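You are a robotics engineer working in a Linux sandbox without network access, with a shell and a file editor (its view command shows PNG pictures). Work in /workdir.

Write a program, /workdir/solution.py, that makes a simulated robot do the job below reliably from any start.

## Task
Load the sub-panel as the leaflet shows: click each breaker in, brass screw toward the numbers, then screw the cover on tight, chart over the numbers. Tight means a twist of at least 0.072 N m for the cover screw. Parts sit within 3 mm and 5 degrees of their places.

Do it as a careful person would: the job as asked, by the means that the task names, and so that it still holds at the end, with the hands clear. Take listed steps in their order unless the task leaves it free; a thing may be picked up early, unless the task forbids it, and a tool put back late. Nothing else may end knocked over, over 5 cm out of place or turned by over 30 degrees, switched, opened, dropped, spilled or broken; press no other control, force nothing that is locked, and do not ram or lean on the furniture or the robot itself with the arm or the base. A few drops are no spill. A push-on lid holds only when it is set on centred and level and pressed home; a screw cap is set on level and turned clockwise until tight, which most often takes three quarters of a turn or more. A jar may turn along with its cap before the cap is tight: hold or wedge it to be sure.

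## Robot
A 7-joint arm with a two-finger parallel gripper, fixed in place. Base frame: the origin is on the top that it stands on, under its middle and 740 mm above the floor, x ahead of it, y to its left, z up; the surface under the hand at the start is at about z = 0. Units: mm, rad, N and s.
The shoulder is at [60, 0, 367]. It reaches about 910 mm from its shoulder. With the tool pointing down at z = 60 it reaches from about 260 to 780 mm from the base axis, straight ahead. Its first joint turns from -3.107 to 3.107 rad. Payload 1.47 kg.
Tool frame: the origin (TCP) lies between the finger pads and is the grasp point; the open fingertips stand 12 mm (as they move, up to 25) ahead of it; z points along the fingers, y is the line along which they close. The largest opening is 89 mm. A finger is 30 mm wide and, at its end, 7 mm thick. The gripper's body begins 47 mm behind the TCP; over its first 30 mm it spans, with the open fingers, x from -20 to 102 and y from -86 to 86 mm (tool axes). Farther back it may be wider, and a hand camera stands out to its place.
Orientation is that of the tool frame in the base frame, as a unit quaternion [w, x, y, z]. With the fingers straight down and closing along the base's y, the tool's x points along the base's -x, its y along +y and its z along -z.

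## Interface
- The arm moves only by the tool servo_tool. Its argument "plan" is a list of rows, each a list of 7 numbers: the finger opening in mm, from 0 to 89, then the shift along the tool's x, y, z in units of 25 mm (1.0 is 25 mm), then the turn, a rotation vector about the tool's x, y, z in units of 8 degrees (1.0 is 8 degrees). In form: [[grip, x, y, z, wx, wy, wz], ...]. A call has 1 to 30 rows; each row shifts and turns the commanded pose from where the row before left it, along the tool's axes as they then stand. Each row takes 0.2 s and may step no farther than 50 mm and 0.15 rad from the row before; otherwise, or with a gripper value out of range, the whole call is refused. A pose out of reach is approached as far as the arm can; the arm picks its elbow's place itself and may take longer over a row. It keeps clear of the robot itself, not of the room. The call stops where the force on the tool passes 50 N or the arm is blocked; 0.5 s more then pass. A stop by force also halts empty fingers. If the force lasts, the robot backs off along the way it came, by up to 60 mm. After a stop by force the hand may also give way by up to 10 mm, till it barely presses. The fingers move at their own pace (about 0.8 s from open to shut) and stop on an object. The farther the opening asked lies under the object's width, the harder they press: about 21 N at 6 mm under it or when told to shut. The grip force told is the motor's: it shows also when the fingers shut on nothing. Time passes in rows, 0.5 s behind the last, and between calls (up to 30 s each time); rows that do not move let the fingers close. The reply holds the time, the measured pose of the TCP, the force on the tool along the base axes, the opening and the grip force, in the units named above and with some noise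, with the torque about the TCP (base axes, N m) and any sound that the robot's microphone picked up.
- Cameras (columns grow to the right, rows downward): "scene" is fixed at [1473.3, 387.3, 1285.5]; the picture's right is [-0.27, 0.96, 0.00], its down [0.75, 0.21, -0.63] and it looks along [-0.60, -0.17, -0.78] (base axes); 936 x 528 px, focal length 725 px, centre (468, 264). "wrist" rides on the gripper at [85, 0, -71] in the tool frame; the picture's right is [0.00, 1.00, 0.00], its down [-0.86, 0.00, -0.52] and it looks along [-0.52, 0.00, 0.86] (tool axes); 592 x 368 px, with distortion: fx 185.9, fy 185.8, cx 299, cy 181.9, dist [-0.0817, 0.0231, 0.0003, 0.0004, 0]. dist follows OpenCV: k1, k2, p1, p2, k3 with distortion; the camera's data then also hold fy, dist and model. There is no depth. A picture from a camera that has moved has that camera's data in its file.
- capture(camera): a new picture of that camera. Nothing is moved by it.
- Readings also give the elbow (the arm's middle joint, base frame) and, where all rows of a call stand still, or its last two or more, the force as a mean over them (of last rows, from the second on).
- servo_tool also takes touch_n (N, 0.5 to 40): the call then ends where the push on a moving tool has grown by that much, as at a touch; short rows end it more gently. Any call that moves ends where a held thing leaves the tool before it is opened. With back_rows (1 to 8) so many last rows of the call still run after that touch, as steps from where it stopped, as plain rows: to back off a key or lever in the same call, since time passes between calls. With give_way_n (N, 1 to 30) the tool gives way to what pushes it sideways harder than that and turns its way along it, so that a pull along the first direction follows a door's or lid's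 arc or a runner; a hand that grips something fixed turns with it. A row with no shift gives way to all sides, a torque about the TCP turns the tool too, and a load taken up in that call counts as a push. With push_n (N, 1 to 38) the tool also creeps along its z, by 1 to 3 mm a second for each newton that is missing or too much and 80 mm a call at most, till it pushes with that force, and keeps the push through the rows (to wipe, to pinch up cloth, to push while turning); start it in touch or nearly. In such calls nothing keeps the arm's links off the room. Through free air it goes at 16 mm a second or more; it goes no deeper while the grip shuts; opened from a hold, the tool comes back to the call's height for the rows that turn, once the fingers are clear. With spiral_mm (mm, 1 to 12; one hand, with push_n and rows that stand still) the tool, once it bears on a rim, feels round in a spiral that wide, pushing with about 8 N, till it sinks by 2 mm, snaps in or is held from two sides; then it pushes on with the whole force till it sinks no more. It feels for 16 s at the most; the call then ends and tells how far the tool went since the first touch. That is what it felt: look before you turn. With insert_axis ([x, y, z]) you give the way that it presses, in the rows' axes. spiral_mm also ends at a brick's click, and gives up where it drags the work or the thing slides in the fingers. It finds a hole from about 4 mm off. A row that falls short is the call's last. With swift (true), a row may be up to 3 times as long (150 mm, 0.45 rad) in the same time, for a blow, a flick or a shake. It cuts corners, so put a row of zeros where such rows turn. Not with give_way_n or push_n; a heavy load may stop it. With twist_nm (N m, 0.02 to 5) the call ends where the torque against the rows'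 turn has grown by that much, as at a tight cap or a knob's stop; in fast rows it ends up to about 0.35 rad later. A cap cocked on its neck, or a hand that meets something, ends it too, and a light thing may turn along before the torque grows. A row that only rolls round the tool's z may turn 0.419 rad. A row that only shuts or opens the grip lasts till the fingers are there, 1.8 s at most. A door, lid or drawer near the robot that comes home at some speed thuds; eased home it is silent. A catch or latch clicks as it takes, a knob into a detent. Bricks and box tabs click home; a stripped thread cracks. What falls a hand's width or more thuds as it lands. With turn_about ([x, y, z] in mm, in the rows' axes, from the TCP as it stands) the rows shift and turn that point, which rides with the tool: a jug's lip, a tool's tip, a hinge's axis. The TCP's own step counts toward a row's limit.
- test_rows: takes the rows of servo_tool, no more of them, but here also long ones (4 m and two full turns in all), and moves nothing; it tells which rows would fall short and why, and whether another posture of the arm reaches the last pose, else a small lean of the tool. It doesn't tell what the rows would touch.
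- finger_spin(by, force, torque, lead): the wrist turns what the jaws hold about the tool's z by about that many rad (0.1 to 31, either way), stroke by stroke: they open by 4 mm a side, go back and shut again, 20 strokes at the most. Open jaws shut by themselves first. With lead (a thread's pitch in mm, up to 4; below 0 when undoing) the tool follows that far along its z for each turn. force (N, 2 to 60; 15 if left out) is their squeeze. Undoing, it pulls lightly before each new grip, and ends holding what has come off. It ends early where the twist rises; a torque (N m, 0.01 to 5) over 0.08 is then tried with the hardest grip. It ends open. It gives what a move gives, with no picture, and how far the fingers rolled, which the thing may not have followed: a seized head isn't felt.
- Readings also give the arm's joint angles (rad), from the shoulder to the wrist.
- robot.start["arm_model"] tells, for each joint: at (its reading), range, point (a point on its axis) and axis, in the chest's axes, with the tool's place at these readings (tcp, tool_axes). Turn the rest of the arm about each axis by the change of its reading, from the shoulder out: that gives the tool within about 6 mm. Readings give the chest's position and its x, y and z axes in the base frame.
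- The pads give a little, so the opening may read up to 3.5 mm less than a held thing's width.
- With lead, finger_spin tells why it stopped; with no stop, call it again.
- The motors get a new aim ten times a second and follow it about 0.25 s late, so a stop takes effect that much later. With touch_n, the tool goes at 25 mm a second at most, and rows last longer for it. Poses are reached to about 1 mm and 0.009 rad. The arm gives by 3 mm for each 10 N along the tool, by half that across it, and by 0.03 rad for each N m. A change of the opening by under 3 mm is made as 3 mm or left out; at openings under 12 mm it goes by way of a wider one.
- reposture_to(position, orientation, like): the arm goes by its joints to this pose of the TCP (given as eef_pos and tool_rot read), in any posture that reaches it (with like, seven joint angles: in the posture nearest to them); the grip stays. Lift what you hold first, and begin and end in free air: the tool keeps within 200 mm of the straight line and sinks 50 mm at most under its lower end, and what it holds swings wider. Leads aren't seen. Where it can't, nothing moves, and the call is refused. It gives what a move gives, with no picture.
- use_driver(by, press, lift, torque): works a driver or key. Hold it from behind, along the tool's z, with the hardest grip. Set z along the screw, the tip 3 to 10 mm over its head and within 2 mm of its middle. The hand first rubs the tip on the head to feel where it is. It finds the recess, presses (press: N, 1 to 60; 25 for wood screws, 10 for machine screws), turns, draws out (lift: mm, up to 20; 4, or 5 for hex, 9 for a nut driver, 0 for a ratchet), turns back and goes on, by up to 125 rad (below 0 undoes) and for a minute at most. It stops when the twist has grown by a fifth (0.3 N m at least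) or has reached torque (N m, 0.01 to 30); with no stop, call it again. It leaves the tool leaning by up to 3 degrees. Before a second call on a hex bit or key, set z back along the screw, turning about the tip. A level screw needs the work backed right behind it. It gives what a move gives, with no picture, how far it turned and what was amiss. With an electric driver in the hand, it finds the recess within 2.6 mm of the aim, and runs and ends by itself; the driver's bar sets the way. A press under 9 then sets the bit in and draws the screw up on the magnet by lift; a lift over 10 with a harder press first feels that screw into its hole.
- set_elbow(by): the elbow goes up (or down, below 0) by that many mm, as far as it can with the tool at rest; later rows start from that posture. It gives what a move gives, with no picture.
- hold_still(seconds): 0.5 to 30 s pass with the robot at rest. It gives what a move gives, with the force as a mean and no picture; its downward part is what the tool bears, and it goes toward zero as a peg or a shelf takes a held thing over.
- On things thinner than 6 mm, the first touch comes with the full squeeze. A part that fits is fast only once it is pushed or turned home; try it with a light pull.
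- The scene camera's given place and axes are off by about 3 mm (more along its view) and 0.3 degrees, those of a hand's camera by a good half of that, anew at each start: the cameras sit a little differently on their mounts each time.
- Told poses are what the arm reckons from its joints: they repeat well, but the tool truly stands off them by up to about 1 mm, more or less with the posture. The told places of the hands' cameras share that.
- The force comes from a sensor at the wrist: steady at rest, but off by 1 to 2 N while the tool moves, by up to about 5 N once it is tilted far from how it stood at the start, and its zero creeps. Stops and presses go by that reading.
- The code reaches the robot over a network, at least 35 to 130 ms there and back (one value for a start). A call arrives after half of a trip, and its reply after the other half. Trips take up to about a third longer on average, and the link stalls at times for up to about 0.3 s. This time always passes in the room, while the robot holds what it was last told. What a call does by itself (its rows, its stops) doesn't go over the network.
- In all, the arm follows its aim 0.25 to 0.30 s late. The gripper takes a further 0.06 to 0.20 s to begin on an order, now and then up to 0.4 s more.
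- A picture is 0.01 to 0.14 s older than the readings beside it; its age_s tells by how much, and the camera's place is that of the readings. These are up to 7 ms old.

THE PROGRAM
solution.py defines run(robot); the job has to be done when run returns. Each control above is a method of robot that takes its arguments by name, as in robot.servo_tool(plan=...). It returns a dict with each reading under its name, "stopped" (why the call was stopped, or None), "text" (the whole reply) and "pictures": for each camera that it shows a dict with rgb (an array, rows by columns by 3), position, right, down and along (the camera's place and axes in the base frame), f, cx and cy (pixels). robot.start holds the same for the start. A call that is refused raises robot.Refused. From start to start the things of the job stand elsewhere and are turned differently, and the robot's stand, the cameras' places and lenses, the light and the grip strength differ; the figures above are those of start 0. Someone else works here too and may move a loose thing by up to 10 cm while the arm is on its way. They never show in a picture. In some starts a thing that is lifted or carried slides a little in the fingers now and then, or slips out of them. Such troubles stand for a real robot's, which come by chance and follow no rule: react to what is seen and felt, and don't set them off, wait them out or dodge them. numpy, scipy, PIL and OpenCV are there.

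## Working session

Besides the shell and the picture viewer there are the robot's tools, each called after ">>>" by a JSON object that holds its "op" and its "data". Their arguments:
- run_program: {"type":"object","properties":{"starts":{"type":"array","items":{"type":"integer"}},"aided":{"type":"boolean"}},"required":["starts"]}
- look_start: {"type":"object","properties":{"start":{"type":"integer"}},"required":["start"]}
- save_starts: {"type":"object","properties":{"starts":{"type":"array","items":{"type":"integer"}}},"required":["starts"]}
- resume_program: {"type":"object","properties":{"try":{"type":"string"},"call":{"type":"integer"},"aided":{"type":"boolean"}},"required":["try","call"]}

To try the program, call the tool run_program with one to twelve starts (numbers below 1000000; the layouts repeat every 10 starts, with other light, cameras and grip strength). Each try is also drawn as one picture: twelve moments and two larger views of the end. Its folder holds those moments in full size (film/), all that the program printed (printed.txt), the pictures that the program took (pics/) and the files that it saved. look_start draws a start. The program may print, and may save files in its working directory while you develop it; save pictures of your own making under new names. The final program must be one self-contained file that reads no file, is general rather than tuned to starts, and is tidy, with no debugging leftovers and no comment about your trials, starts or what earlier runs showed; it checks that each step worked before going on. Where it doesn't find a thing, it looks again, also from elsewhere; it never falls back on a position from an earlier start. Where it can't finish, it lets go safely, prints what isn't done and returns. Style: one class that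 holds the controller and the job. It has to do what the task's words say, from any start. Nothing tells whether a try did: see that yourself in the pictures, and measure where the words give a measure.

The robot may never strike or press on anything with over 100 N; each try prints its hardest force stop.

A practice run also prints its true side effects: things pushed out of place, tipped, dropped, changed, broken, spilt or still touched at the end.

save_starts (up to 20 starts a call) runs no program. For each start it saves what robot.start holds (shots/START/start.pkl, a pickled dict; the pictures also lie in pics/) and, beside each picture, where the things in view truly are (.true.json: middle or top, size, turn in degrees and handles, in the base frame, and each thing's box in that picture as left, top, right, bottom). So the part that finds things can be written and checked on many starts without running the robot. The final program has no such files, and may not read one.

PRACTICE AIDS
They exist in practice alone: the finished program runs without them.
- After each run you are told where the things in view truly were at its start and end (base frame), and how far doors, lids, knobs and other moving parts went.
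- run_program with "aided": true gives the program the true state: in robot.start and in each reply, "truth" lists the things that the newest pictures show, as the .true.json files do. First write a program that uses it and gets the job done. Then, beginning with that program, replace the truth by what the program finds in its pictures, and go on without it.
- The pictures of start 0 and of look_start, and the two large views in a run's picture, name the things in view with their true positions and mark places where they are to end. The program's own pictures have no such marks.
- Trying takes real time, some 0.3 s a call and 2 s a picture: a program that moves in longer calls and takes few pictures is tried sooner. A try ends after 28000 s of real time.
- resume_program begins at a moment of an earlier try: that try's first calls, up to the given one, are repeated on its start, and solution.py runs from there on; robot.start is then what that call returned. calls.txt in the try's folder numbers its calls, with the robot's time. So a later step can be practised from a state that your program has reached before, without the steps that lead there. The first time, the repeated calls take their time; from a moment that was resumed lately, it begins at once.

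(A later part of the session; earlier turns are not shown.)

View /workdir/v/a.png

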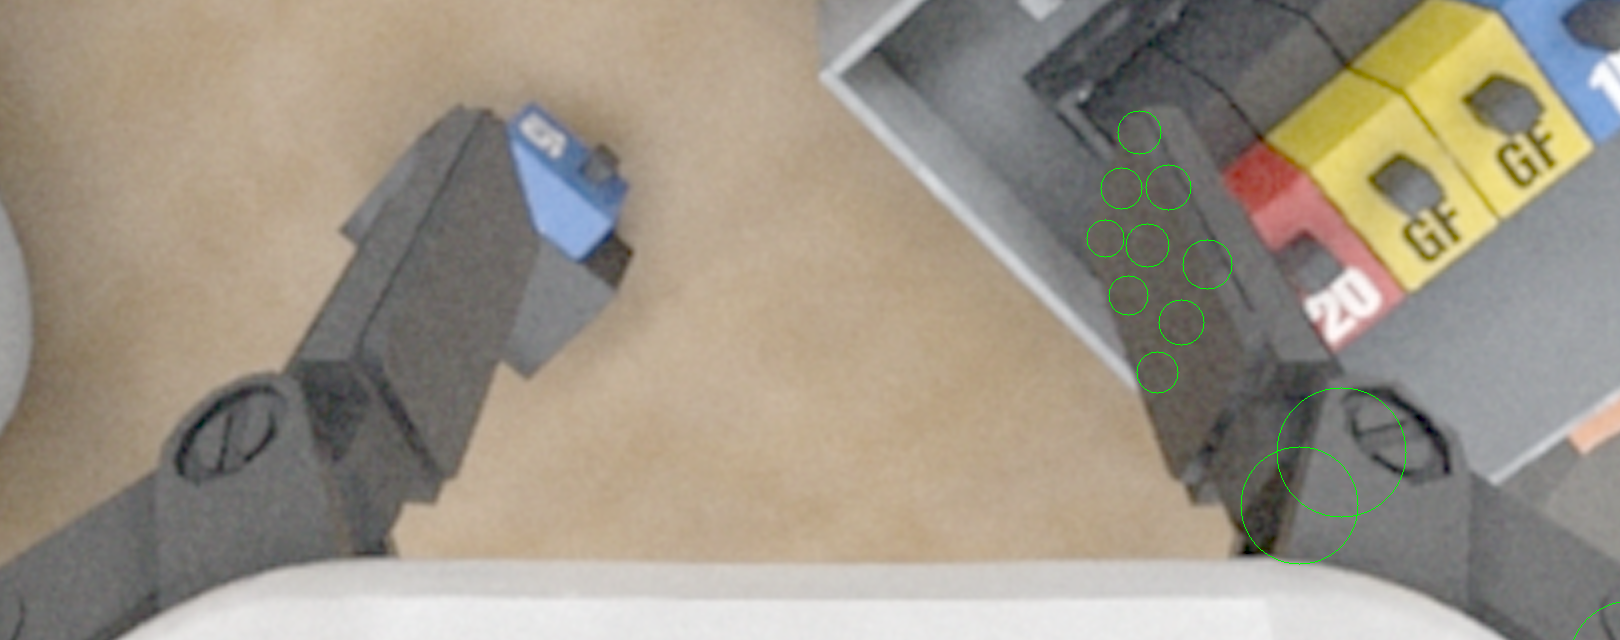

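```bash
cd /workdir; ls; wc -l src/*.py dev/*.py; cat src/a_head.py src/a3_class.py
```

```text
dev
pics
runs
shots
solution.py
src
start0
v
    55 src/a1_looks.py
   112 src/a2_image.py
    39 src/a3_class.py
   127 src/a_head.py
   288 src/b_motion.py
   166 src/c_sight.py
   235 src/d_find.py
    85 src/e_handle.py
   179 src/f_breakers.py
    50 src/z_run.py
   152 dev/a_head_old.py
    40 dev/ba.py
     9 dev/ba2.py
    18 dev/ba3.py
    94 dev/base.py
    12 dev/build.py
    32 dev/cam.py
    22 dev/col.py
    37 dev/collect.py
    13 dev/crop.py
   221 dev/e1.py
   140 dev/e2.py
   105 dev/e3.py
    72 dev/e4.py
    13 dev/e5.py
    25 dev/e6.py
     4 dev/ed.py
     1 dev/model.py
    12 dev/mont.py
    12 dev/o1.py
    32 dev/off.py
    17 dev/plan.py
     6 dev/sh.py
    14 dev/sheet.py
     6 dev/t1.py
    12 dev/t10.py
    33 dev/t11.py
     6 dev/t12.py
    15 dev/t13.py
    15 dev/t14.py
     9 dev/t15.py
    23 dev/t16.py
    15 dev/t2.py
    19 dev/t3.py
    12 dev/t4.py
    21 dev/t5.py
    20 dev/t6.py
    17 dev/t7.py
    16 dev/t8.py
    11 dev/t9.py
     8 dev/tipcrop.py
    45 dev/wrap.py
     5 dev/x1.py
  2747 total
"""Loads the sub-panel: clicks the breakers in, lays the cover on and screws it tight.

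Lengths are in mm and angles in rad. A pose is a 4 x 4 matrix in the base frame; a box is a row
(x0, x1, y0, y1, z0, z1) in the frame of the thing that it belongs to.
"""
from itertools import product
from types import SimpleNamespace

import cv2
import numpy as np
from scipy.ndimage import gaussian_filter1d
from scipy.spatial.transform import Rotation

X, Y, Z = np.eye(3)
DEG = np.pi / 180

# The robot: its first joint's axis, the camera in the tool frame, and its own stand.
BASE = np.array([60.0, 0, 0])
EYE, GAZE = np.array([85.0, 0, -71]), np.array([-0.34, 0, 0.94])
STAND = [(-137, 140, -132, 218, 68, 102), (-100, 100, -100, 100, 0, 68),
         (5, 118, -58, 58, 100, 420), (-150, -60, 120, 210, 100, 1200)]

RUN_UP = 45.0

# Panel frame: x from slot 1 to slot 10, the numbers on the -y side, z up from the table.
ORDER = "red yellow yellow blue red blue yellow blue red blue".split()
SLOTS = (np.arange(10) - 4.5) * 25.46
FLOOR, RIM, LUG = 17.0, 66.0, 93.3
PANEL = [(-165, 165, -105, -103, 0, RIM), (-165, 165, 103, 105, 0, RIM),
         (-165, -163, -105, 105, 0, RIM), (163, 165, -105, 105, 0, RIM),
         (-11, 11, -105, -82, 50, RIM), (-11, 11, 82, 105, 50, RIM),
         (-165, 165, -105, 105, 0, 2), (-133, 133, -62, 70, 0, 15),
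         (-133, 133, -43, -39, 0, 24), (-133, 133, 39, 43, 0, 24)]

# Breaker frame: as the panel's when seated, from the middle of its foot. Body, head, toggle.
BREAKER = [(-12, 12, -37.5, 37.5, 0, 46), (-12.3, 12.3, -21, 21, 46, 63), (-4.5, 4.5, 2.5, 11.5, 63, 73)]

# Cover frame: as the panel's when screwed on, from the middle of its upper face.
KNOB = 149.0
COVER = [(-168, 168, -108, 108, -2, 0), (-160, -138, -11, 11, 0, 24), (138, 160, -11, 11, 0, 24)]

# Leaflet frame: x along the board's lower edge, y up the leaning board, z out of its face.
LEAFLET = [(-212, 212, 0, 306, -60, 0), (-212, 212, 30, 235, -115, -60), (-212, 212, 60, 165, -170, -115)]

# Driver frame: x toward the tip, from the middle of the handle.
DRIVER = [(-46, 61, -17, 17, -16, 16), (61, 159, -3, 3, -3, 3)]


def unit(vector):
    return np.asarray(vector, float) / np.linalg.norm(vector, axis=-1, keepdims=True)


def shift(*offset):
    pose = np.eye(4)
    pose[:3, 3] = np.ravel(offset)
    return pose


def turn(rotation_vector):
    pose = np.eye(4)
    pose[:3, :3] = Rotation.from_rotvec(rotation_vector).as_matrix()
    return pose


def flat(position, heading):
    """A pose with z up and x toward the heading."""
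    return shift(position) @ turn(Z * heading)


def downward(position, heading, lean=0.0):
    """A tool pose: camera toward the heading, fingers down and leaning toward that side."""
    return flat(position, heading) @ turn(X * np.pi) @ turn(Y * lean)


def carry(pose, points):
    """Points given in the frame of a pose (or of each of many poses), in the outer frame."""
    points = np.asarray(points, float)
    origin = pose[..., :3, 3] if points.ndim == 1 else pose[..., None, :3, 3]
    return points @ np.swapaxes(pose[..., :3, :3], -1, -2) + origin


def inverse(pose):
    return np.linalg.inv(pose)


def bearing(vector):
    return np.arctan2(np.asarray(vector)[..., 1], np.asarray(vector)[..., 0])


def angle_between(first, second):
    return Rotation.from_matrix(first[:3, :3].T @ second[:3, :3]).magnitude()


def fingertip(opening):
    """How far the fingertips stand ahead of the TCP."""
    return float(np.interp(opening, [0, 8, 20, 30, 45, 60, 75, 89],
                           [24.2, 25, 25.3, 24.9, 23.8, 21.3, 17.2, 12.2]))


def finger_balls(opening):
    """Balls (x, y, z, radius) that fill the finger on the tool's +y side; the blade comes first."""
    y, z = opening / 2, fingertip(opening)
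    blade = [(x, y + 3.5, z - back, 3.5) for back in (3.5, 14, 26) for x in (-11.5, 0, 11.5)]
    links = [(x, y + out, z - back, 9) for out, back in ((11, 45), (25, 61)) for x in (-6, 6)]
    return np.array(blade + links + [(0, 45 + 0.33 * opening, -48 - 0.25 * opening, 12)])


def hand_balls(opening):
    """Balls that fill the whole hand; the first 18 are the two blades."""
    left = finger_balls(opening)
    right = left * [1, -1, 1, 1]
    body = [(0, -30, -67, 21), (0, 0, -67, 21), (0, 30, -67, 21), (0, -15, -105, 37),
            (0, 15, -105, 37), (0, 0, -140, 44), (92, 0, -82, 19), (68, 0, -106, 9),
            (48, 0, -126, 9), (-42, 0, -106, 19), (-42, 0, -124, 19), (0, 0, -180, 46),
            (0, 0, -215, 46), (0, 0, -247, 50)]
    return np.vstack([left[:9], right[:9], left[9:], right[9:], body])


def box_balls(boxes, radius):
    """Balls that roughly fill the boxes."""
    balls = []
    for box in np.reshape(boxes, (-1, 3, 2)):
        inset = np.minimum(radius, (box[:, 1] - box[:, 0]) / 2)
        steps = [np.linspace(low + d, high - d, int(np.ceil((high - low) / (2 * radius))))
                 for (low, high), d in zip(box, inset)]
        balls += [(*point, inset.min()) for point in product(*steps)]
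    return np.array(balls)


class Setback(Exception):
    """A step did not work."""


class Unreachable(Setback):
    """The arm has no way to a pose, and has not moved."""


class SubPanelJob:
    """The controller and the job."""

    def __init__(self, robot):
        self.robot = robot
        start = robot.start
        model = start["arm_model"]
        chest = shift(start["chest position"])
        chest[:3, :3] = np.transpose(start["chest axes"])
        tool = shift(model["tcp"])
        tool[:3, :3] = Rotation.from_matrix(np.transpose(model["tool_axes"])).as_matrix()
        self.home = SimpleNamespace(
            joints=np.array(model["at"]), points=carry(chest, model["point"]),
            axes=unit(np.array(model["axis"]) @ chest[:3, :3].T), tool=chest @ tool)
        self.limits = np.array(model["range"]) + [0.1, -0.1]
        self.limits[1, 0] = -0.4
        self.note(start)
        self.aim = self.pose.copy()
        self.grip = float(start["opening"])
        self.held = None
        self.load = np.zeros((0, 4))
        self.mount = np.eye(4)
        self.whites = []
        self.panel = self.cover = self.leaflet = self.driver = self.table = None
        self.breakers = []
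        self.filled = 0
        self.tries = 0
        self.shunned = []
        self.random = np.random.default_rng(0)
```

```bash
cd /workdir; cat src/b_motion.py
```

```text
    # ------------------------------------------------------------------ kinematics and clearance

    def forward(self, joints):
        """Tool poses, joint points and joint axes for many postures."""
        count = len(joints)
        rotation, offset = np.tile(np.eye(3), (count, 1, 1)), np.zeros((count, 3))
        points, axes = np.zeros((count, 7, 3)), np.zeros((count, 7, 3))
        change = (joints - self.home.joints)[:, :, None, None]
        for i, (point, axis) in enumerate(zip(self.home.points, self.home.axes)):
            points[:, i], axes[:, i] = rotation @ point + offset, rotation @ axis
            cross = np.cross(np.eye(3), axis)
            rotation = rotation @ (np.eye(3) + np.sin(change[:, i]) * cross
                                   + (1 - np.cos(change[:, i])) * (cross @ cross))
            offset = points[:, i] - rotation @ point
        moved = np.tile(np.eye(4), (count, 1, 1))
        moved[:, :3, :3], moved[:, :3, 3] = rotation, offset
        return moved @ self.home.tool, points, axes

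    def solve(self, poses, seeds, wrap=False, loose=False):
        """Postures near the seeds that reach the poses with the elbow high, and which ones do.

        With loose, the tool may lean a little where the wrist would else have to whirl.
        """
        weights = np.repeat([1 / 300, 0.15 if loose else 1], 3)
        joints = np.array(seeds, float)
        miss = np.ones(len(joints))
        todo = np.arange(len(joints))
        for _ in range(45):
            tool, points, axes = self.forward(joints[todo])
            slant = poses[todo, :3, :3] @ np.swapaxes(tool[:, :3, :3], 1, 2)
            error = weights * np.hstack([poses[todo, :3, 3] - tool[:, :3, 3],
                                         Rotation.from_matrix(slant).as_rotvec()])
            miss[todo] = np.linalg.norm(error, axis=1)
            effect = weights * np.concatenate([np.cross(axes, tool[:, None, :3, 3] - points), axes], 2)
            pull = (effect @ error[..., None])[..., 0] - 1e-3 * loose * (joints - seeds)[todo]
            pull[:, 2] -= 2e-4 * joints[todo, 2]
            pinned = ((joints[todo] <= self.limits[:, 0]) & (pull < 0)
                      | (joints[todo] >= self.limits[:, 1]) & (pull > 0))
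            damping = (2e-4 + 1e-3 * loose + 0.02 * miss[todo, None] ** 2 + 1e3 * pinned) + 2e-4 * np.eye(7)[2]
            normal = effect @ np.swapaxes(effect, 1, 2) + damping[..., None] * np.eye(7)
            step = np.linalg.solve(normal, pull[..., None])[..., 0]
            size = np.abs(step).max(axis=1)
            moved = joints[todo] + step * np.minimum(1, 0.5 / (size + 1e-9))[:, None]
            if wrap:
                moved[:, 6] = (moved[:, 6] + np.pi) % (2 * np.pi) - np.pi
            joints[todo] = np.clip(moved, *self.limits.T)
            todo = todo[size > 2e-3]
            if not len(todo):
                break
        return joints, miss < (0.03 if loose else 3e-3)

    def strain(self, joints):
        """How awkward postures are: elbow aside, wrist flipped or straight, a joint near its stop."""
        room = np.minimum(joints - self.limits[:, 0], self.limits[:, 1] - joints)
        straight = np.exp(-(joints[:, 5] / 0.3) ** 2) * (0.4 + np.abs(joints[:, 4]))
        return (1.5 * np.abs(joints[:, 2]) + 0.5 * np.clip(np.abs(joints[:, 4]) - 1.6, 0, None)
                + straight + 3 * np.clip(0.25 - room, 0, None).sum(axis=1))

    def postures(self, poses, near=None):
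        """The best posture for each pose and its cost, which is infinite where there is none."""
        poses = np.reshape(poses, (-1, 4, 4))
        weight = 0.15 if near is None and not self.held else 0.4
        near = self.joints if near is None else near
        wrists = [(0, 1.0), (1.5, 1.1), (-1.5, 1.1), (0, -0.6), (2.8, 0.6), (-2.8, 0.6)]
        goals = np.repeat(poses, len(wrists), axis=0)
        seeds = np.tile([(0, 0.5, 0, 1.9, roll, bend, 0) for roll, bend in wrists], (len(poses), 1))
        seeds[:, 0] = bearing(carry(goals, -247 * Z) - BASE)
        left = np.swapaxes(self.forward(seeds)[0], 1, 2)[:, :3, :3] @ goals[:, :3, :3]
        seeds[:, 6] = np.arctan2(left[:, 1, 0] - left[:, 0, 1], left[:, 0, 0] + left[:, 1, 1])
        joints, reached = self.solve(goals, seeds, wrap=True)
        cost = self.strain(joints) + weight * np.abs(joints - near).sum(axis=1)
        cost[~reached | (self.arm_room(joints) < 5)] = np.inf
        best = np.arange(len(poses)) * len(wrists) + cost.reshape(len(poses), -1).argmin(axis=1)
        return joints[best], cost[best]

    def obstacles(self, without=()):
        """Everything known to stand in the room, as (pose, boxes)."""
        things = [self.panel, self.leaflet, self.cover, self.driver, *self.breakers]
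        return [(np.eye(4), [box]) for box in STAND] + [
            (thing.pose, thing.boxes) for thing in things
            if thing and not any(thing is other for other in (self.held, *without))]

    def distance(self, points, without=()):
        """How far the points are from the nearest obstacle, the table aside."""
        least = np.full(points.shape[:-1], np.inf)
        for pose, boxes in self.obstacles(without):
            local = (points - pose[:3, 3]) @ pose[:3, :3]
            for box in np.reshape(boxes, (-1, 3, 2)):
                outside = np.maximum(np.maximum(box[:, 0] - local, local - box[:, 1]), 0)
                least = np.minimum(least, np.einsum("...i,...i", outside, outside))
        return np.sqrt(least)

    def hand_room(self, poses, opening, without=(), load=None):
        """The least gap round the hand and its load. Only blades and load may near the table."""
        hand = hand_balls(opening)
        balls = hand if load is None else np.vstack([hand, load])
        centres = carry(np.reshape(poses, (-1, 4, 4)), balls[:, :3])
        gaps = self.distance(centres, without) - balls[:, 3]
        above = centres[:, 18:len(hand), 2] - hand[18:, 3]
        return np.minimum(gaps.min(axis=1), above.min(axis=1))

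    def arm_room(self, joints):
        """The least gap round the wrist and the forearm."""
        _, points, axes = self.forward(joints)
        centres = points[:, 4, None] - np.array([0, 70, 140, 210, 280])[:, None] * axes[:, 4, None]
        gaps = np.minimum(self.distance(centres), centres[..., 2]) - [58, 50, 46, 46, 50]
        return gaps.min(axis=1)

    # ------------------------------------------------------------------------------------ motion

    def note(self, reply):
        self.reply = reply
        self.pose = shift(reply["eef_pos"])
        self.pose[:3, :3] = Rotation.from_quat(np.roll(reply["tool_rot"], -1)).as_matrix()
        self.joints = np.array(reply["joint angles"], float)
        self.opening = float(reply["opening"])
        return reply

    def rows(self, start, goal, step, swing):
        """Even rows along the straight way from one pose to another."""
        way = goal[:3, 3] - start[:3, 3]
        spin = Rotation.from_matrix(start[:3, :3].T @ goal[:3, :3]).as_rotvec()
        count = int(np.ceil(max(np.linalg.norm(way) / step, np.linalg.norm(spin) / swing, 1)))
        return [[self.grip, *(way @ (start @ turn(spin * i / count))[:3, :3] / count / 25).tolist(),
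                 *(spin / count / (8 * DEG)).tolist()] for i in range(count)]

    def move(self, *goals, step=40.0, swing=0.13, touch=None):
        """Goes straight through the goals. With touch, tells whether a touch ended the move."""
        start, plan = self.aim, []
        for before, goal in zip((start, *goals), goals):
            plan += self.rows(before, goal, step, swing)
        options = {"touch_n": touch} if touch else {}
        for first in range(0, len(plan), 30):
            reply = self.note(self.robot.servo_tool(plan=plan[first:first + 30], **options))
            if reply["stopped"]:
                self.aim = self.pose.copy()
                if touch and "as much as was asked" in reply["stopped"]:
                    return True
                raise Setback(f"the arm was stopped: {reply['stopped']}")
        self.aim = goals[-1].copy()
        if np.linalg.norm(self.pose[:3, 3] - self.aim[:3, 3]) > 3:
            self.rest()
            if np.linalg.norm(self.pose[:3, 3] - self.aim[:3, 3]) > 8:
                self.aim = self.pose.copy()
                raise Setback("the arm fell short")
        return False

    def settle(self, goal, within=0.45, step=40.0):
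        """Moves to the goal and takes out what the readings show to be left."""
        self.move(goal, step=step)
        for _ in range(4):
            if (np.linalg.norm(self.pose[:3, 3] - goal[:3, 3]) < within
                    and angle_between(self.pose, goal) < 0.007):
                break
            self.aim = self.pose.copy()
            self.move(goal)

    def rest(self, seconds=0.5):
        """Stands still; gives the mean force on the tool."""
        return np.array(self.note(self.robot.hold_still(seconds=seconds))["mean force"])

        self.grip = float(opening)
        self.note(self.robot.servo_tool(plan=[[self.grip, 0, 0, 0, 0, 0, 0]]))

    def press(self, force, axis=Z, rows=4, **options):
        """Pushes along an axis of the tool with that force."""
        reply = self.note(self.robot.servo_tool(
            plan=[[self.grip, 0, 0, 0, 0, 0, 0]] * rows, push_n=float(force),
            insert_axis=unit(axis).tolist(), **options))
        self.aim = self.pose.copy()
        if not reply["stopped"]:
            self.aim = self.pose @ shift(unit(axis) * 0.3 * force)
        return reply

    def sweep(self, start, goal, count=2):
        """Postures along the straight way in joint space."""
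        return np.linspace(start, goal, max(int(np.abs(goal - start).max() / 0.05) + 2, count))

    def low_route(self, goal, joints, without):
        """Postures along a way that keeps the load low and over the table; None if there is none."""
        middle = self.load[:, :3].mean(axis=0)
        start, end = carry(self.pose, middle), carry(goal, middle)
        seeds = self.sweep(self.joints, joints, int(np.linalg.norm(end - start) / 12) + 2)
        shares, rises, ways = np.linspace(0, 1, len(seeds)), np.arange(0, 300, 10.0), []
        for bulge in (0, -50, 50, -110, 110):
            line = start + np.outer(shares, end - start) + np.outer(
                np.sin(np.pi * shares) * bulge, unit(np.cross(Z, end - start + 1e-6 * X)))
            tools = self.forward(seeds)[0]
            tools[:, :3, 3] += line - carry(tools, middle)
            raised = np.array([shift(Z * rise) @ tools for rise in rises])
            balls = np.vstack([hand_balls(self.opening), self.load])
            room = np.minimum(self.hand_room(raised, self.opening, without, self.load).reshape(len(rises), -1),
                              (carry(raised, balls[:, :3])[..., 2] - balls[:, 3]).min(axis=2))
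            need = rises[np.logical_and.accumulate(room[::-1] > 13)[::-1].argmax(axis=0)]
            need[room[-1] <= 13] = rises[-1]
            steps = np.abs(np.arange(len(need)) - np.arange(len(need))[:, None])
            rise = (need - 9 * np.maximum(steps - 1, 0)).max(axis=1)
            tools[:, 2, 3] += rise
            way, reached = self.solve(tools, seeds, loose=True)
            shafts = all(room[rises <= rise[end], end].min() >= min(room[0, end], 6) - 1.5 for end in (0, -1))
            if (reached.all() and shafts and np.abs(np.diff(way, axis=0)).max() < 0.3
                    and self.arm_room(way).min() > 5
                    and self.hand_room(self.forward(way)[0], self.opening, without, self.load).min() > 6):
                edge = np.maximum(150 - np.array([self.inland(point) for point in line]), 30)
                ways.append((np.mean((line[:, 2] + rise) * edge) * (1 + abs(bulge) / 400), rise[0], way, rise[-1]))
        return min(ways, key=lambda row: row[0])[1:] if ways else None

    def route(self, goal, joints, without):
        """Heights to rise by before and to sink by after a free swing to the goal, and its ends."""
        rises = np.array([0.0, 40, 80, 130, 190, 260, 340])
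        ends = []
        for pose, seed in ((self.pose, self.joints), (goal, joints)):
            raised = np.array([shift(Z * rise) @ pose for rise in rises])
            found, reached = self.solve(raised, np.tile(seed, (len(rises), 1)))
            found[0], reached[0] = seed, True
            room = self.hand_room(raised, self.grip, without, self.load)
            reached &= np.logical_and.accumulate(room >= min(room[0], 6) - 1)
            ends.append([end for end, good in zip(zip(rises, found, room), reached) if good])
        for (rise, first, near), (sink, last, far) in sorted(
                product(*ends), key=lambda pair: pair[0][0] + pair[1][0]):
            way = self.sweep(first, last)
            tools = self.forward(way)[0]
            lowest = carry(tools, np.vstack([hand_balls(self.grip), self.load])[:, :3])[..., 2].min()
            if (lowest > 20 and self.hand_room(tools, self.grip, without, self.load).min() > 18
                    and self.arm_room(way).min() > 5):
                return rise, way, sink
        raise Unreachable("no free way there")

    def travel(self, goal, joints=None, without=()):
        """Takes the hand to a pose in free air, over whatever stands in between."""
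        if joints is None:
            (joints,), (cost,) = self.postures(goal)
            if not np.isfinite(cost):
                raise Unreachable("a pose is out of reach")
        low = self.held and self.low_route(goal, joints, without)
        rise, way, sink = low or self.route(goal, joints, without)
        if self.held: self.log("carry", bool(low), rise, len(way), sink, np.abs(way[:, 5]).min(), self.forward(way)[0][:, 2, 3].max())
        if rise:
            self.move(shift(Z * rise) @ self.aim, step=15 if self.held else 40)
        tools = self.forward(way)[0]
        tools[-1] = shift(Z * sink) @ goal
        if low and np.abs(way[:, 5]).min() > 0.3:
            self.move(*tools[(len(tools) - 1) % 2::2])
        else:
            self.hop(way, tools)
        if sink:
            self.move(goal, step=15 if self.held else 40)

    def hop(self, way, tools):
        """Follows the postures by the joints, in as few swings as keep to the tool's way."""
        at = 0
        while at < len(way) - 1:
            end = len(way) - 1
            while end > at + 1:
                swung = self.forward(np.linspace(way[at], way[end], end + 1 - at))[0][:, :3, 3]
                places = tools[at:end + 1, :3, 3]
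                if (np.abs(places - swung).max() < 5
                        and np.abs(places - np.linspace(places[0], places[-1], len(places))).max() < 45):
                    break
                end -= 1
            try:
                reply = self.note(self.robot.reposture_to(
                    position=tools[end, :3, 3].tolist(), like=way[end].tolist(),
                    orientation=np.roll(Rotation.from_matrix(tools[end, :3, :3]).as_quat(), 1).tolist()))
                self.aim = self.pose.copy() if reply["stopped"] else tools[end]
                if reply["stopped"]:
                    raise Setback(f"the arm was stopped: {reply['stopped']}")
            except self.robot.Refused:
                self.move(*tools[at + 1:end + 1])
            at = end

    def jitter(self, count):
        """Costs by chance, so that a step that failed is not tried the same way again."""
        return self.random.random(count) * min(self.tries, 3) * 0.7

    def travel_best(self, poses, costs):
        """Travels to the one of the poses that costs least, its posture counted in."""
        order = np.argsort(costs)[:min(np.isfinite(costs).sum(), 90)]
        if len(order):
            joints, strain = self.postures(poses[order])
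            for k in np.argsort(costs[order] + strain)[:min(np.isfinite(strain).sum(), 6)]:
                try:
                    self.travel(poses[order[k]], joints[k])
                    return order[k]
                except Unreachable:
                    pass
        raise Unreachable("no pose for this is within reach")
```

```bash
cd /workdir; cat src/a1_looks.py src/a2_image.py src/c_sight.py
```

```text
# How things look. Parts are painted boxes for edge fits; patterns are for finding (see match).
TINTS = {"black": (-0.4, -0.35, -0.25), "white": (0.33, 0.34, 0.33), "red": (1, -1, 0),
         "yellow": (0.3, 0.7, -1), "blue": (-1, 0, 1), "copper": (1, 0, -0.7),
         "grey": (-1, 0, 1.3), "wood": (1, 0, -1.3)}
MOUNT_PLAY = (2, 2, 2, 0.004, 0.004, 0.004)
ON_TABLE = (20, 20, 0, 0, 0, 0.2)
STABS = [(x - 6.25, x + 6.25, 3.75, 26.35, 15.8, 15.8) for x in SLOTS]
PANEL_PARTS = [("grey", (-165, 165, -105, 105, 0, RIM)), ("white", (-120, 120, 60.4, 68.9, 15.4, 15.4))]
PANEL_PATTERN = [
    ("plain", 1, 17, [(-150, 150, -90, -5), (-150, 150, 35, 90)]),
    ("black", 1, 17, [(-130, 130, -40, 0), (-130, 130, 30, 40)]),
    ("black", -0.5, 17, [(-120, 120, 58, 70)]),
    ("plain", 1, 66, [(-163, 163, -103, -90), (-163, 163, 90, 103), (-163, -150, -90, 90), (150, 163, -90, 90)]),
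    ("wood", 1, 66, [(-165, 165, -125, -110), (-165, 165, 110, 125), (-185, -170, -105, 105)])]
COVER_PARTS = [("grey", (-168, 168, -108, 108, -2, 0)), ("white", (-127.5, 127.5, -81.2, -26.2, 0, 0))]
WINDOW = (-127.5, 127.5, -22, 22, 0, 0)
COVER_PATTERN = [
    ("grey", 2, 16, [(-160, 160, 70, 102), (-160, 160, -102, -45), (-160, 160, 28, 42)]),
    ("wood", 1.5, 16, [(-122, 122, -16, 16)]),
    ("plain", -1, 16, [(-122, 122, -37, -28)]),
    ("wood", 1, 16, [(-165, 165, -130, -115), (-165, 165, 115, 130), (-190, -175, -105, 105),
                     (175, 190, -105, 105)])]
LEAFLET_PATTERN = [("wood", 1, 0, [(-200, 200, -120, -102)])] + [
    (hue, weight, z, [(x0, x1, 0.577 * z - 104, 0.577 * z - 88) for x0, x1 in stretches])
    for z in (15, 120, 245) for hue, weight, stretches in (
        ("grey", 0.5, [(-205, 205)]), ("white", 0.5, [(-205, -150), (150, 205)]),
        ("white", -0.5, [(-260, -218), (218, 260)]))]
DRIVER_PARTS = [("grey", (-32, 33, -15.5, 15.5, 0, 0)), ("copper", (33, 60, -13.5, 13.5, 0, 0)),
                ("grey", (60, 159, -2.5, 2.5, 0, 0))]
DRIVER_PATTERN = [("orange", 1, 18, [(-46, -36, -9, 9)]), ("orange", 1, 16, [(38, 59, -10, 10)]),
                  ("plain", 1, 18, [(-27, 30, -11, 11)]), ("wood", -0.5, 8, [(70, 150, -2, 2)]),
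                  ("wood", 0.5, 8, [(70, 150, -16, -8), (70, 150, 8, 16)])]
BREAKER_PATTERNS = {
    "lying": [("head", 1.5, 25, [(16, 30, -19, 19)]), ("black", 1, 25, [(-30, 12, -35, 35)]),
              ("wood", 0.5, 20, [(-32, 14, -48, -41), (-32, 14, 41, 48), (-43, -36, -37, 37)]),
              ("wood", 0.4, 20, [(19, 32, -38, -26), (19, 32, 26, 38)])],
    "upright": [("head", 1.5, 55, [(-11, 11, -19, 19)]), ("wood", -1, 30, [(-11, 11, -36, 36)]),
                ("black", 0.7, 40, [(-11, 11, -36, -25), (-11, 11, 25, 36)]),
                ("wood", 0.6, 55, [(-34, -20, -37, 37), (20, 34, -37, 37)])],
    "on end": [("head", 1.5, 55, [(17, 30, -11, 11)]), ("black", 1, 72, [(-30, 12, -11, 11)]),
               ("wood", 0.9, 65, [(-32, 32, -30, -17), (-32, 32, 17, 30)])]}
SPECK_PATTERN = [("speck", 2, 4, [(-7, 7, -3, 3)]), ("speck", -1.5, 4, [
    (-20, 20, -17, -10), (-20, 20, 10, 17), (-22, -15, -10, 10), (15, 22, -10, 10)])]
SCREW_PATTERN = [
    ("speck", 1, 4, [(2, 15.5, -2.2, 2.2), (-2, 2, -2.2, 2.2)]),
    ("speck", 0.6, 4, [(-1.8, 1.8, -4.5, -2.5), (-1.8, 1.8, 2.5, 4.5)]),
    ("speck", -1, 4, [(5, 16, -6, -3.2), (5, 16, 3.2, 6)]),
    ("speck", -0.6, 4, [(-6, -3.2, -4, 4), (17, 20, -3, 3), (-2, 2, -9, -6), (-2, 2, 6, 9)])]

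# Where the hand goes to see the table: distance from the robot, bearing and lean in degrees.
NEAR_STATIONS = [(400, -70, 8), (450, -38, 12), (450, -5, 12), (450, 30, 12)]
FAR_STATIONS = [(600, 28, 32), (600, -10, 32)]
MORE_STATIONS = [(560, -30, 20), (330, -90, 0), (330, -50, 0), (330, -15, 0), (330, 20, 0),
                 (520, 15, 15), (580, 45, 30)]


def ramp(values, low, high):
    return np.clip((values - low) / (high - low), 0, 1)


def sample(image, pixels):
    """The image's values at (column, row) places; nought outside it."""
    grid = np.float32(pixels).reshape(-1, pixels.shape[-2], 2)
    values = cv2.remap(image, grid, None, cv2.INTER_LINEAR)
    return values.reshape(pixels.shape[:-1] + image.shape[2:])


def hues(rgb):
    """For each colour that matters, how much each pixel of a balanced picture has it (0 to 1)."""
    logs = np.log(cv2.GaussianBlur(rgb, (0, 0), 0.7) + 0.035)
    first, second = logs[..., 0] - logs[..., 1], logs[..., 1] - logs[..., 2]
    warmth, level = first + second, logs.mean(axis=2)
    red, yellow = ramp(first - second, 0.25, 0.5), ramp(second - first, 0.25, 0.5)
    blue = ramp(-warmth, 0.3, 0.6)
    orange = ramp(first - 0.35 * second, 0.17, 0.25) * (1 - red)
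    plain = 1 - ramp(np.abs(warmth), 0.2, 0.38)
    wood = ramp(warmth, 0.25, 0.42) * (1 - red) * (1 - yellow) * (1 - orange)
    around = cv2.GaussianBlur(np.dstack([warmth * wood, level * wood, wood]), (0, 0), 9) + 1e-6
    duller, darker = (around[..., i] / around[..., 2] - now for i, now in enumerate((warmth, level)))
    return {"red": red, "yellow": yellow, "blue": blue, "orange": orange, "plain": plain, "wood": wood,
            "black": plain * ramp(-level, 0.6, 1.0), "grey": plain * ramp(level, -1.2, -0.8),
            "white": plain * ramp(level, -0.55, -0.1),
            "speck": ramp(np.hypot(2.4 * np.maximum(duller, 0), 1.3 * darker), 0.1, 0.7)}


def corners(boxes):
    return np.array([point for box in np.reshape(boxes, (-1, 3, 2)) for point in product(*box)])


def hidden(eye, points, pose, boxes):
    """Which of the points lie behind the boxes, as seen from the eye."""
    start = carry(inverse(pose), eye)
    rays = carry(inverse(pose), points) - start + 1e-9
    walls = np.reshape(boxes, (-1, 1, 3, 2)) + [0.3, -0.3]
    shares = (walls - start[:, None]) / rays[..., None]
    enter, leave = shares.min(axis=3).max(axis=2), shares.max(axis=3).min(axis=2)
    return ((enter < leave) & (leave < 1) & (leave > 0)).any(axis=0)


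def outline(parts, eye, spacing):
    """Points on the outlines of painted boxes, with the ways along and inward, and the tint."""
    rows = [np.zeros((0, 12))]
    for paint, box in parts:
        box = np.reshape(box, (3, 2)).astype(float)
        facing = np.column_stack([eye < box[:, 0], eye > box[:, 1]])
        for axis, i, j in product(range(3), range(2), range(2)):
            second, third = (axis + 1) % 3, (axis + 2) % 3
            low, high = box[axis] + [2, -2]
            if high > low and facing[second, i] != facing[third, j]:
                points = np.zeros((int((high - low) / spacing) + 2, 3))
                points[:, axis] = np.linspace(low, high, len(points))
                points[:, second], points[:, third] = box[second, i], box[third, j]
                rest = np.tile([*np.eye(3)[axis], *TINTS[paint]], (len(points), 1))
                rows.append(np.hstack([points, unit(box.mean(axis=1) - points), rest]))
    return np.hsplit(np.vstack(rows), 4)


def nudge(frame, change):
    """The motion that shifts along and turns about the axes of a frame."""
    return frame @ shift(change[:3]) @ turn(change[3:]) @ inverse(frame)


# A breaker's frame in that of its pattern, for each way that it can rest; the leaflet's likewise.
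RESTS = {"lying": shift(-32, 0, 12.2) @ turn(Y * np.pi / 2), "upright": np.eye(4),
         "on end": shift(-32, 0, 37.5) @ turn(Y * np.pi / 2) @ turn(Z * np.pi / 2)}
BOARD = shift(0, -96, 0) @ turn(X * np.pi / 3)
BREAKER_CORNERS = corners(BREAKER)
NEAR_EDGES = np.array([[(a, b) for a in range(8) for b in range(a) if a ^ b in (1, 2, 4) and far not in (a, b)]
                       for far in range(8)])


def grip_pose(point, toward, closing):
    """A tool pose at a point, with the fingers toward one way and closing along another."""
    pose = shift(point)
    pose[:3, :3] = np.transpose([np.cross(closing, toward), closing, toward])
    return pose


def breaker_grips():
    """Ways to hold a breaker, in its frame; the first two are those that seat it.

    By the head's ends, the fingers keep off the table, the shoulders and a seated neighbour.
    """
    grips = []
    for angle, side, way in product(np.array([0, 20, 30, 40, 50, 60, 75, 90, 105, 120]) * DEG, (1, -1), (1, -1)):
        toward = -np.array([side * np.sin(angle), 0, np.cos(angle)])
        past = 25 * max(-np.cos(angle) / max(np.sin(angle), 0.1), 0)
        tips = np.array([side * (15 * abs(np.cos(angle)) - 11), 0, 48 + 15 * np.sin(angle) + past])
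        grips.append(SimpleNamespace(pose=grip_pose(tips - 23.8 * toward, toward, way * Y),
                                     opening=56, width=42, cost=angle / 3))
    for angle, side, way in product(np.array([35, 55, 90, 110, 130, 145]) * DEG, (1, -1), (1, -1)):
        toward = -np.array([side * np.sin(angle), 0, np.cos(angle)])
        tips = np.array([side * (15 * abs(np.cos(angle)) - 8), 0, 23 - 6 * np.cos(angle)])
        grips.append(SimpleNamespace(pose=grip_pose(tips - 17.2 * toward, toward, way * Y),
                                     opening=86, width=75, cost=0.8))
    for angle, way in product(np.array([-145, -120, -90, -55, -35, 0, 35, 55, 90, 120, 145, 180]) * DEG, (1, -1)):
        toward = -np.array([0, np.sin(angle), np.cos(angle)])
        grips.append(SimpleNamespace(pose=grip_pose([0, 15 * np.sin(angle), 42 if abs(angle) < 1.6 else 10], toward, way * X),
                                     opening=42, width=25, cost=0.5))
    for end, side, way in product((1, -1), repeat=3):
        grips.append(SimpleNamespace(pose=grip_pose([15 * side, 38.5 * end, 23.25], -side * X, way * Z),
                                     opening=60, width=46.5, cost=1.5))
    return grips


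GRIPS = breaker_grips()

    # ------------------------------------------------------------------------------------- sight

    def snap(self):
        """Takes a picture with the hand's camera."""
        self.rest()
        return self.develop(self.robot.capture(camera="wrist")["pictures"]["wrist"])

    def develop(self, picture):
        """A view: the picture balanced on the white gripper, its camera, and where the hand is not."""
        rgb = np.float32(picture["rgb"])
        white = np.median(rgb[-18:, 240:360].reshape(-1, 3), axis=0)
        if white.max() < 240 or not self.whites:
            self.whites.append(white / white.mean())
        rgb /= np.float32(np.median(self.whites, axis=0))
        camera = shift(picture["position"])
        camera[:3, :3] = Rotation.from_matrix(
            np.transpose([picture["right"], picture["down"], picture["along"]])).as_matrix()
        view = SimpleNamespace(
            camera=camera, tool=self.pose.copy(), free=np.ones(rgb.shape[:2], np.float32),
            focal=np.array([picture["f"], picture.get("fy", picture["f"])]),
            centre=np.array([picture["cx"], picture["cy"]]), lens=picture.get("dist", [0] * 5))
        view.free[:2] = view.free[305:] = view.free[:, :2] = view.free[:, -2:] = 0
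        finger = finger_balls(self.opening)
        for side, balls in product((1, -1), (finger[:9], finger[9:13], finger[11:])):
            reach = np.array(list(product((-1, 1), repeat=3))) * (balls[:, None, 3:] + 1.5)
            self.blot(view, carry(view.tool, (balls[:, None, :3] + reach).reshape(-1, 3) * [1, side, 1]))
        view.rgb = rgb / np.float32(white.mean())
        view.hues = hues(view.rgb)
        return view

    def blot(self, view, points, mask=None):
        """Clears the mask of a view within the hull of the points."""
        pixels = self.project(view, points)
        hull = cv2.convexHull(np.int32(pixels[np.abs(pixels).max(axis=1) < 9000]))
        if hull is not None:
            cv2.fillConvexPoly(view.free if mask is None else mask, hull, 0)

    def project(self, view, points, mount=None):
        """Where points show in a view; those behind the camera land far outside."""
        camera = view.camera @ (self.mount if mount is None else mount)
        local = (points - camera[:3, 3]) @ camera[:3, :3]
        plane = local[..., :2] / np.maximum(local[..., 2:], 1e-3)
        square = np.minimum((plane ** 2).sum(axis=-1, keepdims=True), 9)
        k1, k2, p1, p2, k3 = view.lens
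        bent = (plane * (1 + square * (k1 + square * (k2 + square * k3))
                         + 2 * (plane @ [p2, p1])[..., None]) + square * [p2, p1])
        return np.clip(bent * view.focal + view.centre, -1e4, 1e4)

    def eye(self, view):
        return (view.camera @ self.mount)[:3, 3]

    def edges(self, view, pose, parts, screens, reach):
        """Outline points of the parts, where their edges truly show, the normals and the weights."""
        eye = self.eye(view)
        spacing = max(np.linalg.norm(eye - pose[:3, 3]) / 60, 2.5)
        local, inward, along, tints = outline(parts, carry(inverse(pose), eye), spacing)
        points = carry(pose, local)
        pixels = self.project(view, points)
        seen = sample(view.free, pixels) > 0.99
        for screen in screens:
            seen[seen] = ~hidden(eye, points[seen], *screen)
        if seen.sum() < 3:
            return np.zeros((0, 3)), np.zeros((0, 2)), np.zeros((0, 2)), np.zeros(0)
        local, pixels, tints = local[seen], pixels[seen], tints[seen]
        tangents = unit(self.project(view, carry(pose, local + along[seen])) - pixels)
        normals = tangents[:, ::-1] * [1, -1]
        inside = self.project(view, carry(pose, local + inward[seen])) - pixels
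        normals *= np.where((normals * inside).sum(axis=1, keepdims=True) > 0, -1, 1)
        steps = np.arange(-reach - 2, reach + 2.1, 0.5)
        lines = pixels[:, None] + steps[:, None] * normals[:, None]
        colours = sum(sample(view.rgb, lines + side * tangents[:, None]) for side in (-1, 0, 1)) / 3
        fall = -gaussian_filter1d(np.einsum("ijk,ik->ij", colours, tints), 1.4, order=1)
        liking = fall * sample(view.free, lines) * np.exp(-(steps / (1.3 * reach)) ** 2)
        peaks = (fall[:, 1:-1] >= fall[:, :-2]) & (fall[:, 1:-1] >= fall[:, 2:])
        best = (liking[:, 1:-1] * peaks).argmax(axis=1) + 1
        before, at, after = (fall[np.arange(len(best)), best + k] for k in (-1, 0, 1))
        fine = np.clip((before - after) / np.minimum(before - 2 * at + after, -1e-9) / 2, -1, 1)
        found = pixels + (steps[best] + 0.5 * fine)[:, None] * normals
        return local, found, normals, ramp(at / colours.mean(axis=(1, 2)), 0.01, 0.05)

    def fit(self, views, thing, parts, play, frame=None, reach=8, calibrate=False):
        """Fits a thing's pose to its edges in the views; gives the share of its outline that agrees.

        play tells how far it may be off along and about the axes of the frame. With calibrate,
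        the camera's place on the hand is fitted too.
        """
        frame = shift(thing.pose[:3, 3]) if frame is None else frame
        start, mount = thing.pose, self.mount
        spread = np.array([*play, *(MOUNT_PLAY if calibrate else [0] * 6)], float)
        loose = np.eye(12)[spread > 0] * spread
        values = np.zeros(len(loose))
        others = self.obstacles(without=[thing])

        def misses(guess, marks):
            change = guess @ loose
            pose, seat = nudge(frame, change[:6]) @ start, mount @ nudge(np.eye(4), change[6:])
            return np.concatenate([((self.project(view, carry(pose, local), seat) - found) * normals).sum(1)
                                   for view, (local, found, normals, _) in zip(views, marks)]), pose, seat

        for width in (reach, reach, 0.6 * reach, 0.4 * reach, 2.5, 2, 2):
            screens = others + [(thing.pose, thing.boxes)]
            marks = [self.edges(view, thing.pose, parts, screens, max(width, 2)) for view in views]
            clarity = np.concatenate([mark[3] for mark in marks])
            miss = misses(values, marks)[0]
            if clarity.sum() < 8:
                return 0.0
            slopes = np.column_stack([(misses(values + 1e-3 * step, marks)[0] - miss) / 1e-3
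                                      for step in np.eye(len(values))])
            for scale in (width / 2, width / 3, width / 4):
                weights = clarity / (1 + (miss / scale) ** 2) ** 2
                step = -np.linalg.solve(slopes.T * weights @ slopes + np.eye(len(values)),
                                        slopes.T * weights @ miss + values)
                values, miss = values + step, miss + slopes @ step
            _, thing.pose, self.mount = misses(values, marks)
        return float(np.mean(clarity * (np.abs(miss) < 1)))

    def layer(self, views, masks, names, points):
        """Hues at the points as the views show them together, and how well each point is seen."""
        sums, total = np.zeros((*points.shape[:2], len(names)), np.float32), 1e-6
        for view, mask in zip(views, masks):
            pixels, rays = self.project(view, points), self.eye(view) - points
            squares = (rays ** 2).sum(axis=2)
            weight = sample(mask, pixels) * np.float32(rays[..., 2] ** 2 * 1e5 / squares ** 2)
            for i, name in enumerate(names):
                sums[..., i] += weight * sample(view.hues[name], pixels)
            total = total + weight
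        return sums / total[..., None], ramp(total, 0, 0.05)

    def match(self, views, pattern, centre, radius, cell, count=1, apart=40, masks=None):
        """The best places for a pattern within a square, each as (score from 0 to 1, pose).

        A pattern is a list of (hue, weight, height, rectangles); a weight below 0 forbids the hue.
        """
        span = max(np.hypot(*np.abs(np.reshape(shapes, (-1, 2, 2))).max(axis=(0, 2)))
                   for *_, shapes in pattern)
        size, edge = int((radius + span) / cell) + 1, int(span / cell) + 1
        line = np.arange(-size, size + 1) * cell
        ground = np.dstack([*np.meshgrid(line + centre[0], line + centre[1]), np.zeros((len(line),) * 2)])
        masks = [view.free for view in views] if masks is None else masks
        maps = {}
        for height in {row[2] for row in pattern}:
            names = list({row[0] for row in pattern if row[2] == height})
            shown, known = self.layer(views, masks, names, ground + Z * height)
            maps.update({(name, height): (shown[..., i] - 0.5) * known for i, name in enumerate(names)})
        across = np.arange(-edge, edge + 1) * cell
        headings = np.linspace(0, 2 * np.pi, int(3.5 * span / cell), endpoint=False)
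        best, choice = np.full((2 * (size - edge) + 1,) * 2, -1.0), 0
        total = sum(abs(row[1]) for row in pattern)
        for heading in headings:
            x = np.cos(heading) * across + np.sin(heading) * across[:, None]
            y = np.cos(heading) * across[:, None] - np.sin(heading) * across
            kernels = dict.fromkeys(maps, 0)
            for name, weight, height, shapes in pattern:
                area = sum(ramp(np.minimum(np.minimum(x - x0, x1 - x), np.minimum(y - y0, y1 - y)),
                                -cell / 2, cell / 2) for x0, x1, y0, y1 in shapes)
                kernels[name, height] = kernels[name, height] + area * (weight / total / area.sum())
            score = 0.5 + sum(cv2.matchTemplate(np.float32(maps[key]), np.float32(kernel), cv2.TM_CCORR)
                              for key, kernel in kernels.items())
            choice, best = np.where(score > best, heading, choice), np.maximum(best, score)
        ground, found = ground[edge:-edge, edge:-edge], []
        for _ in range(count):
            peak = np.unravel_index(best.argmax(), best.shape)
            found.append((float(best[peak]), flat(ground[peak], choice[peak])))
            best[np.linalg.norm(ground - ground[peak], axis=2) < apart] = 0
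        return found
```

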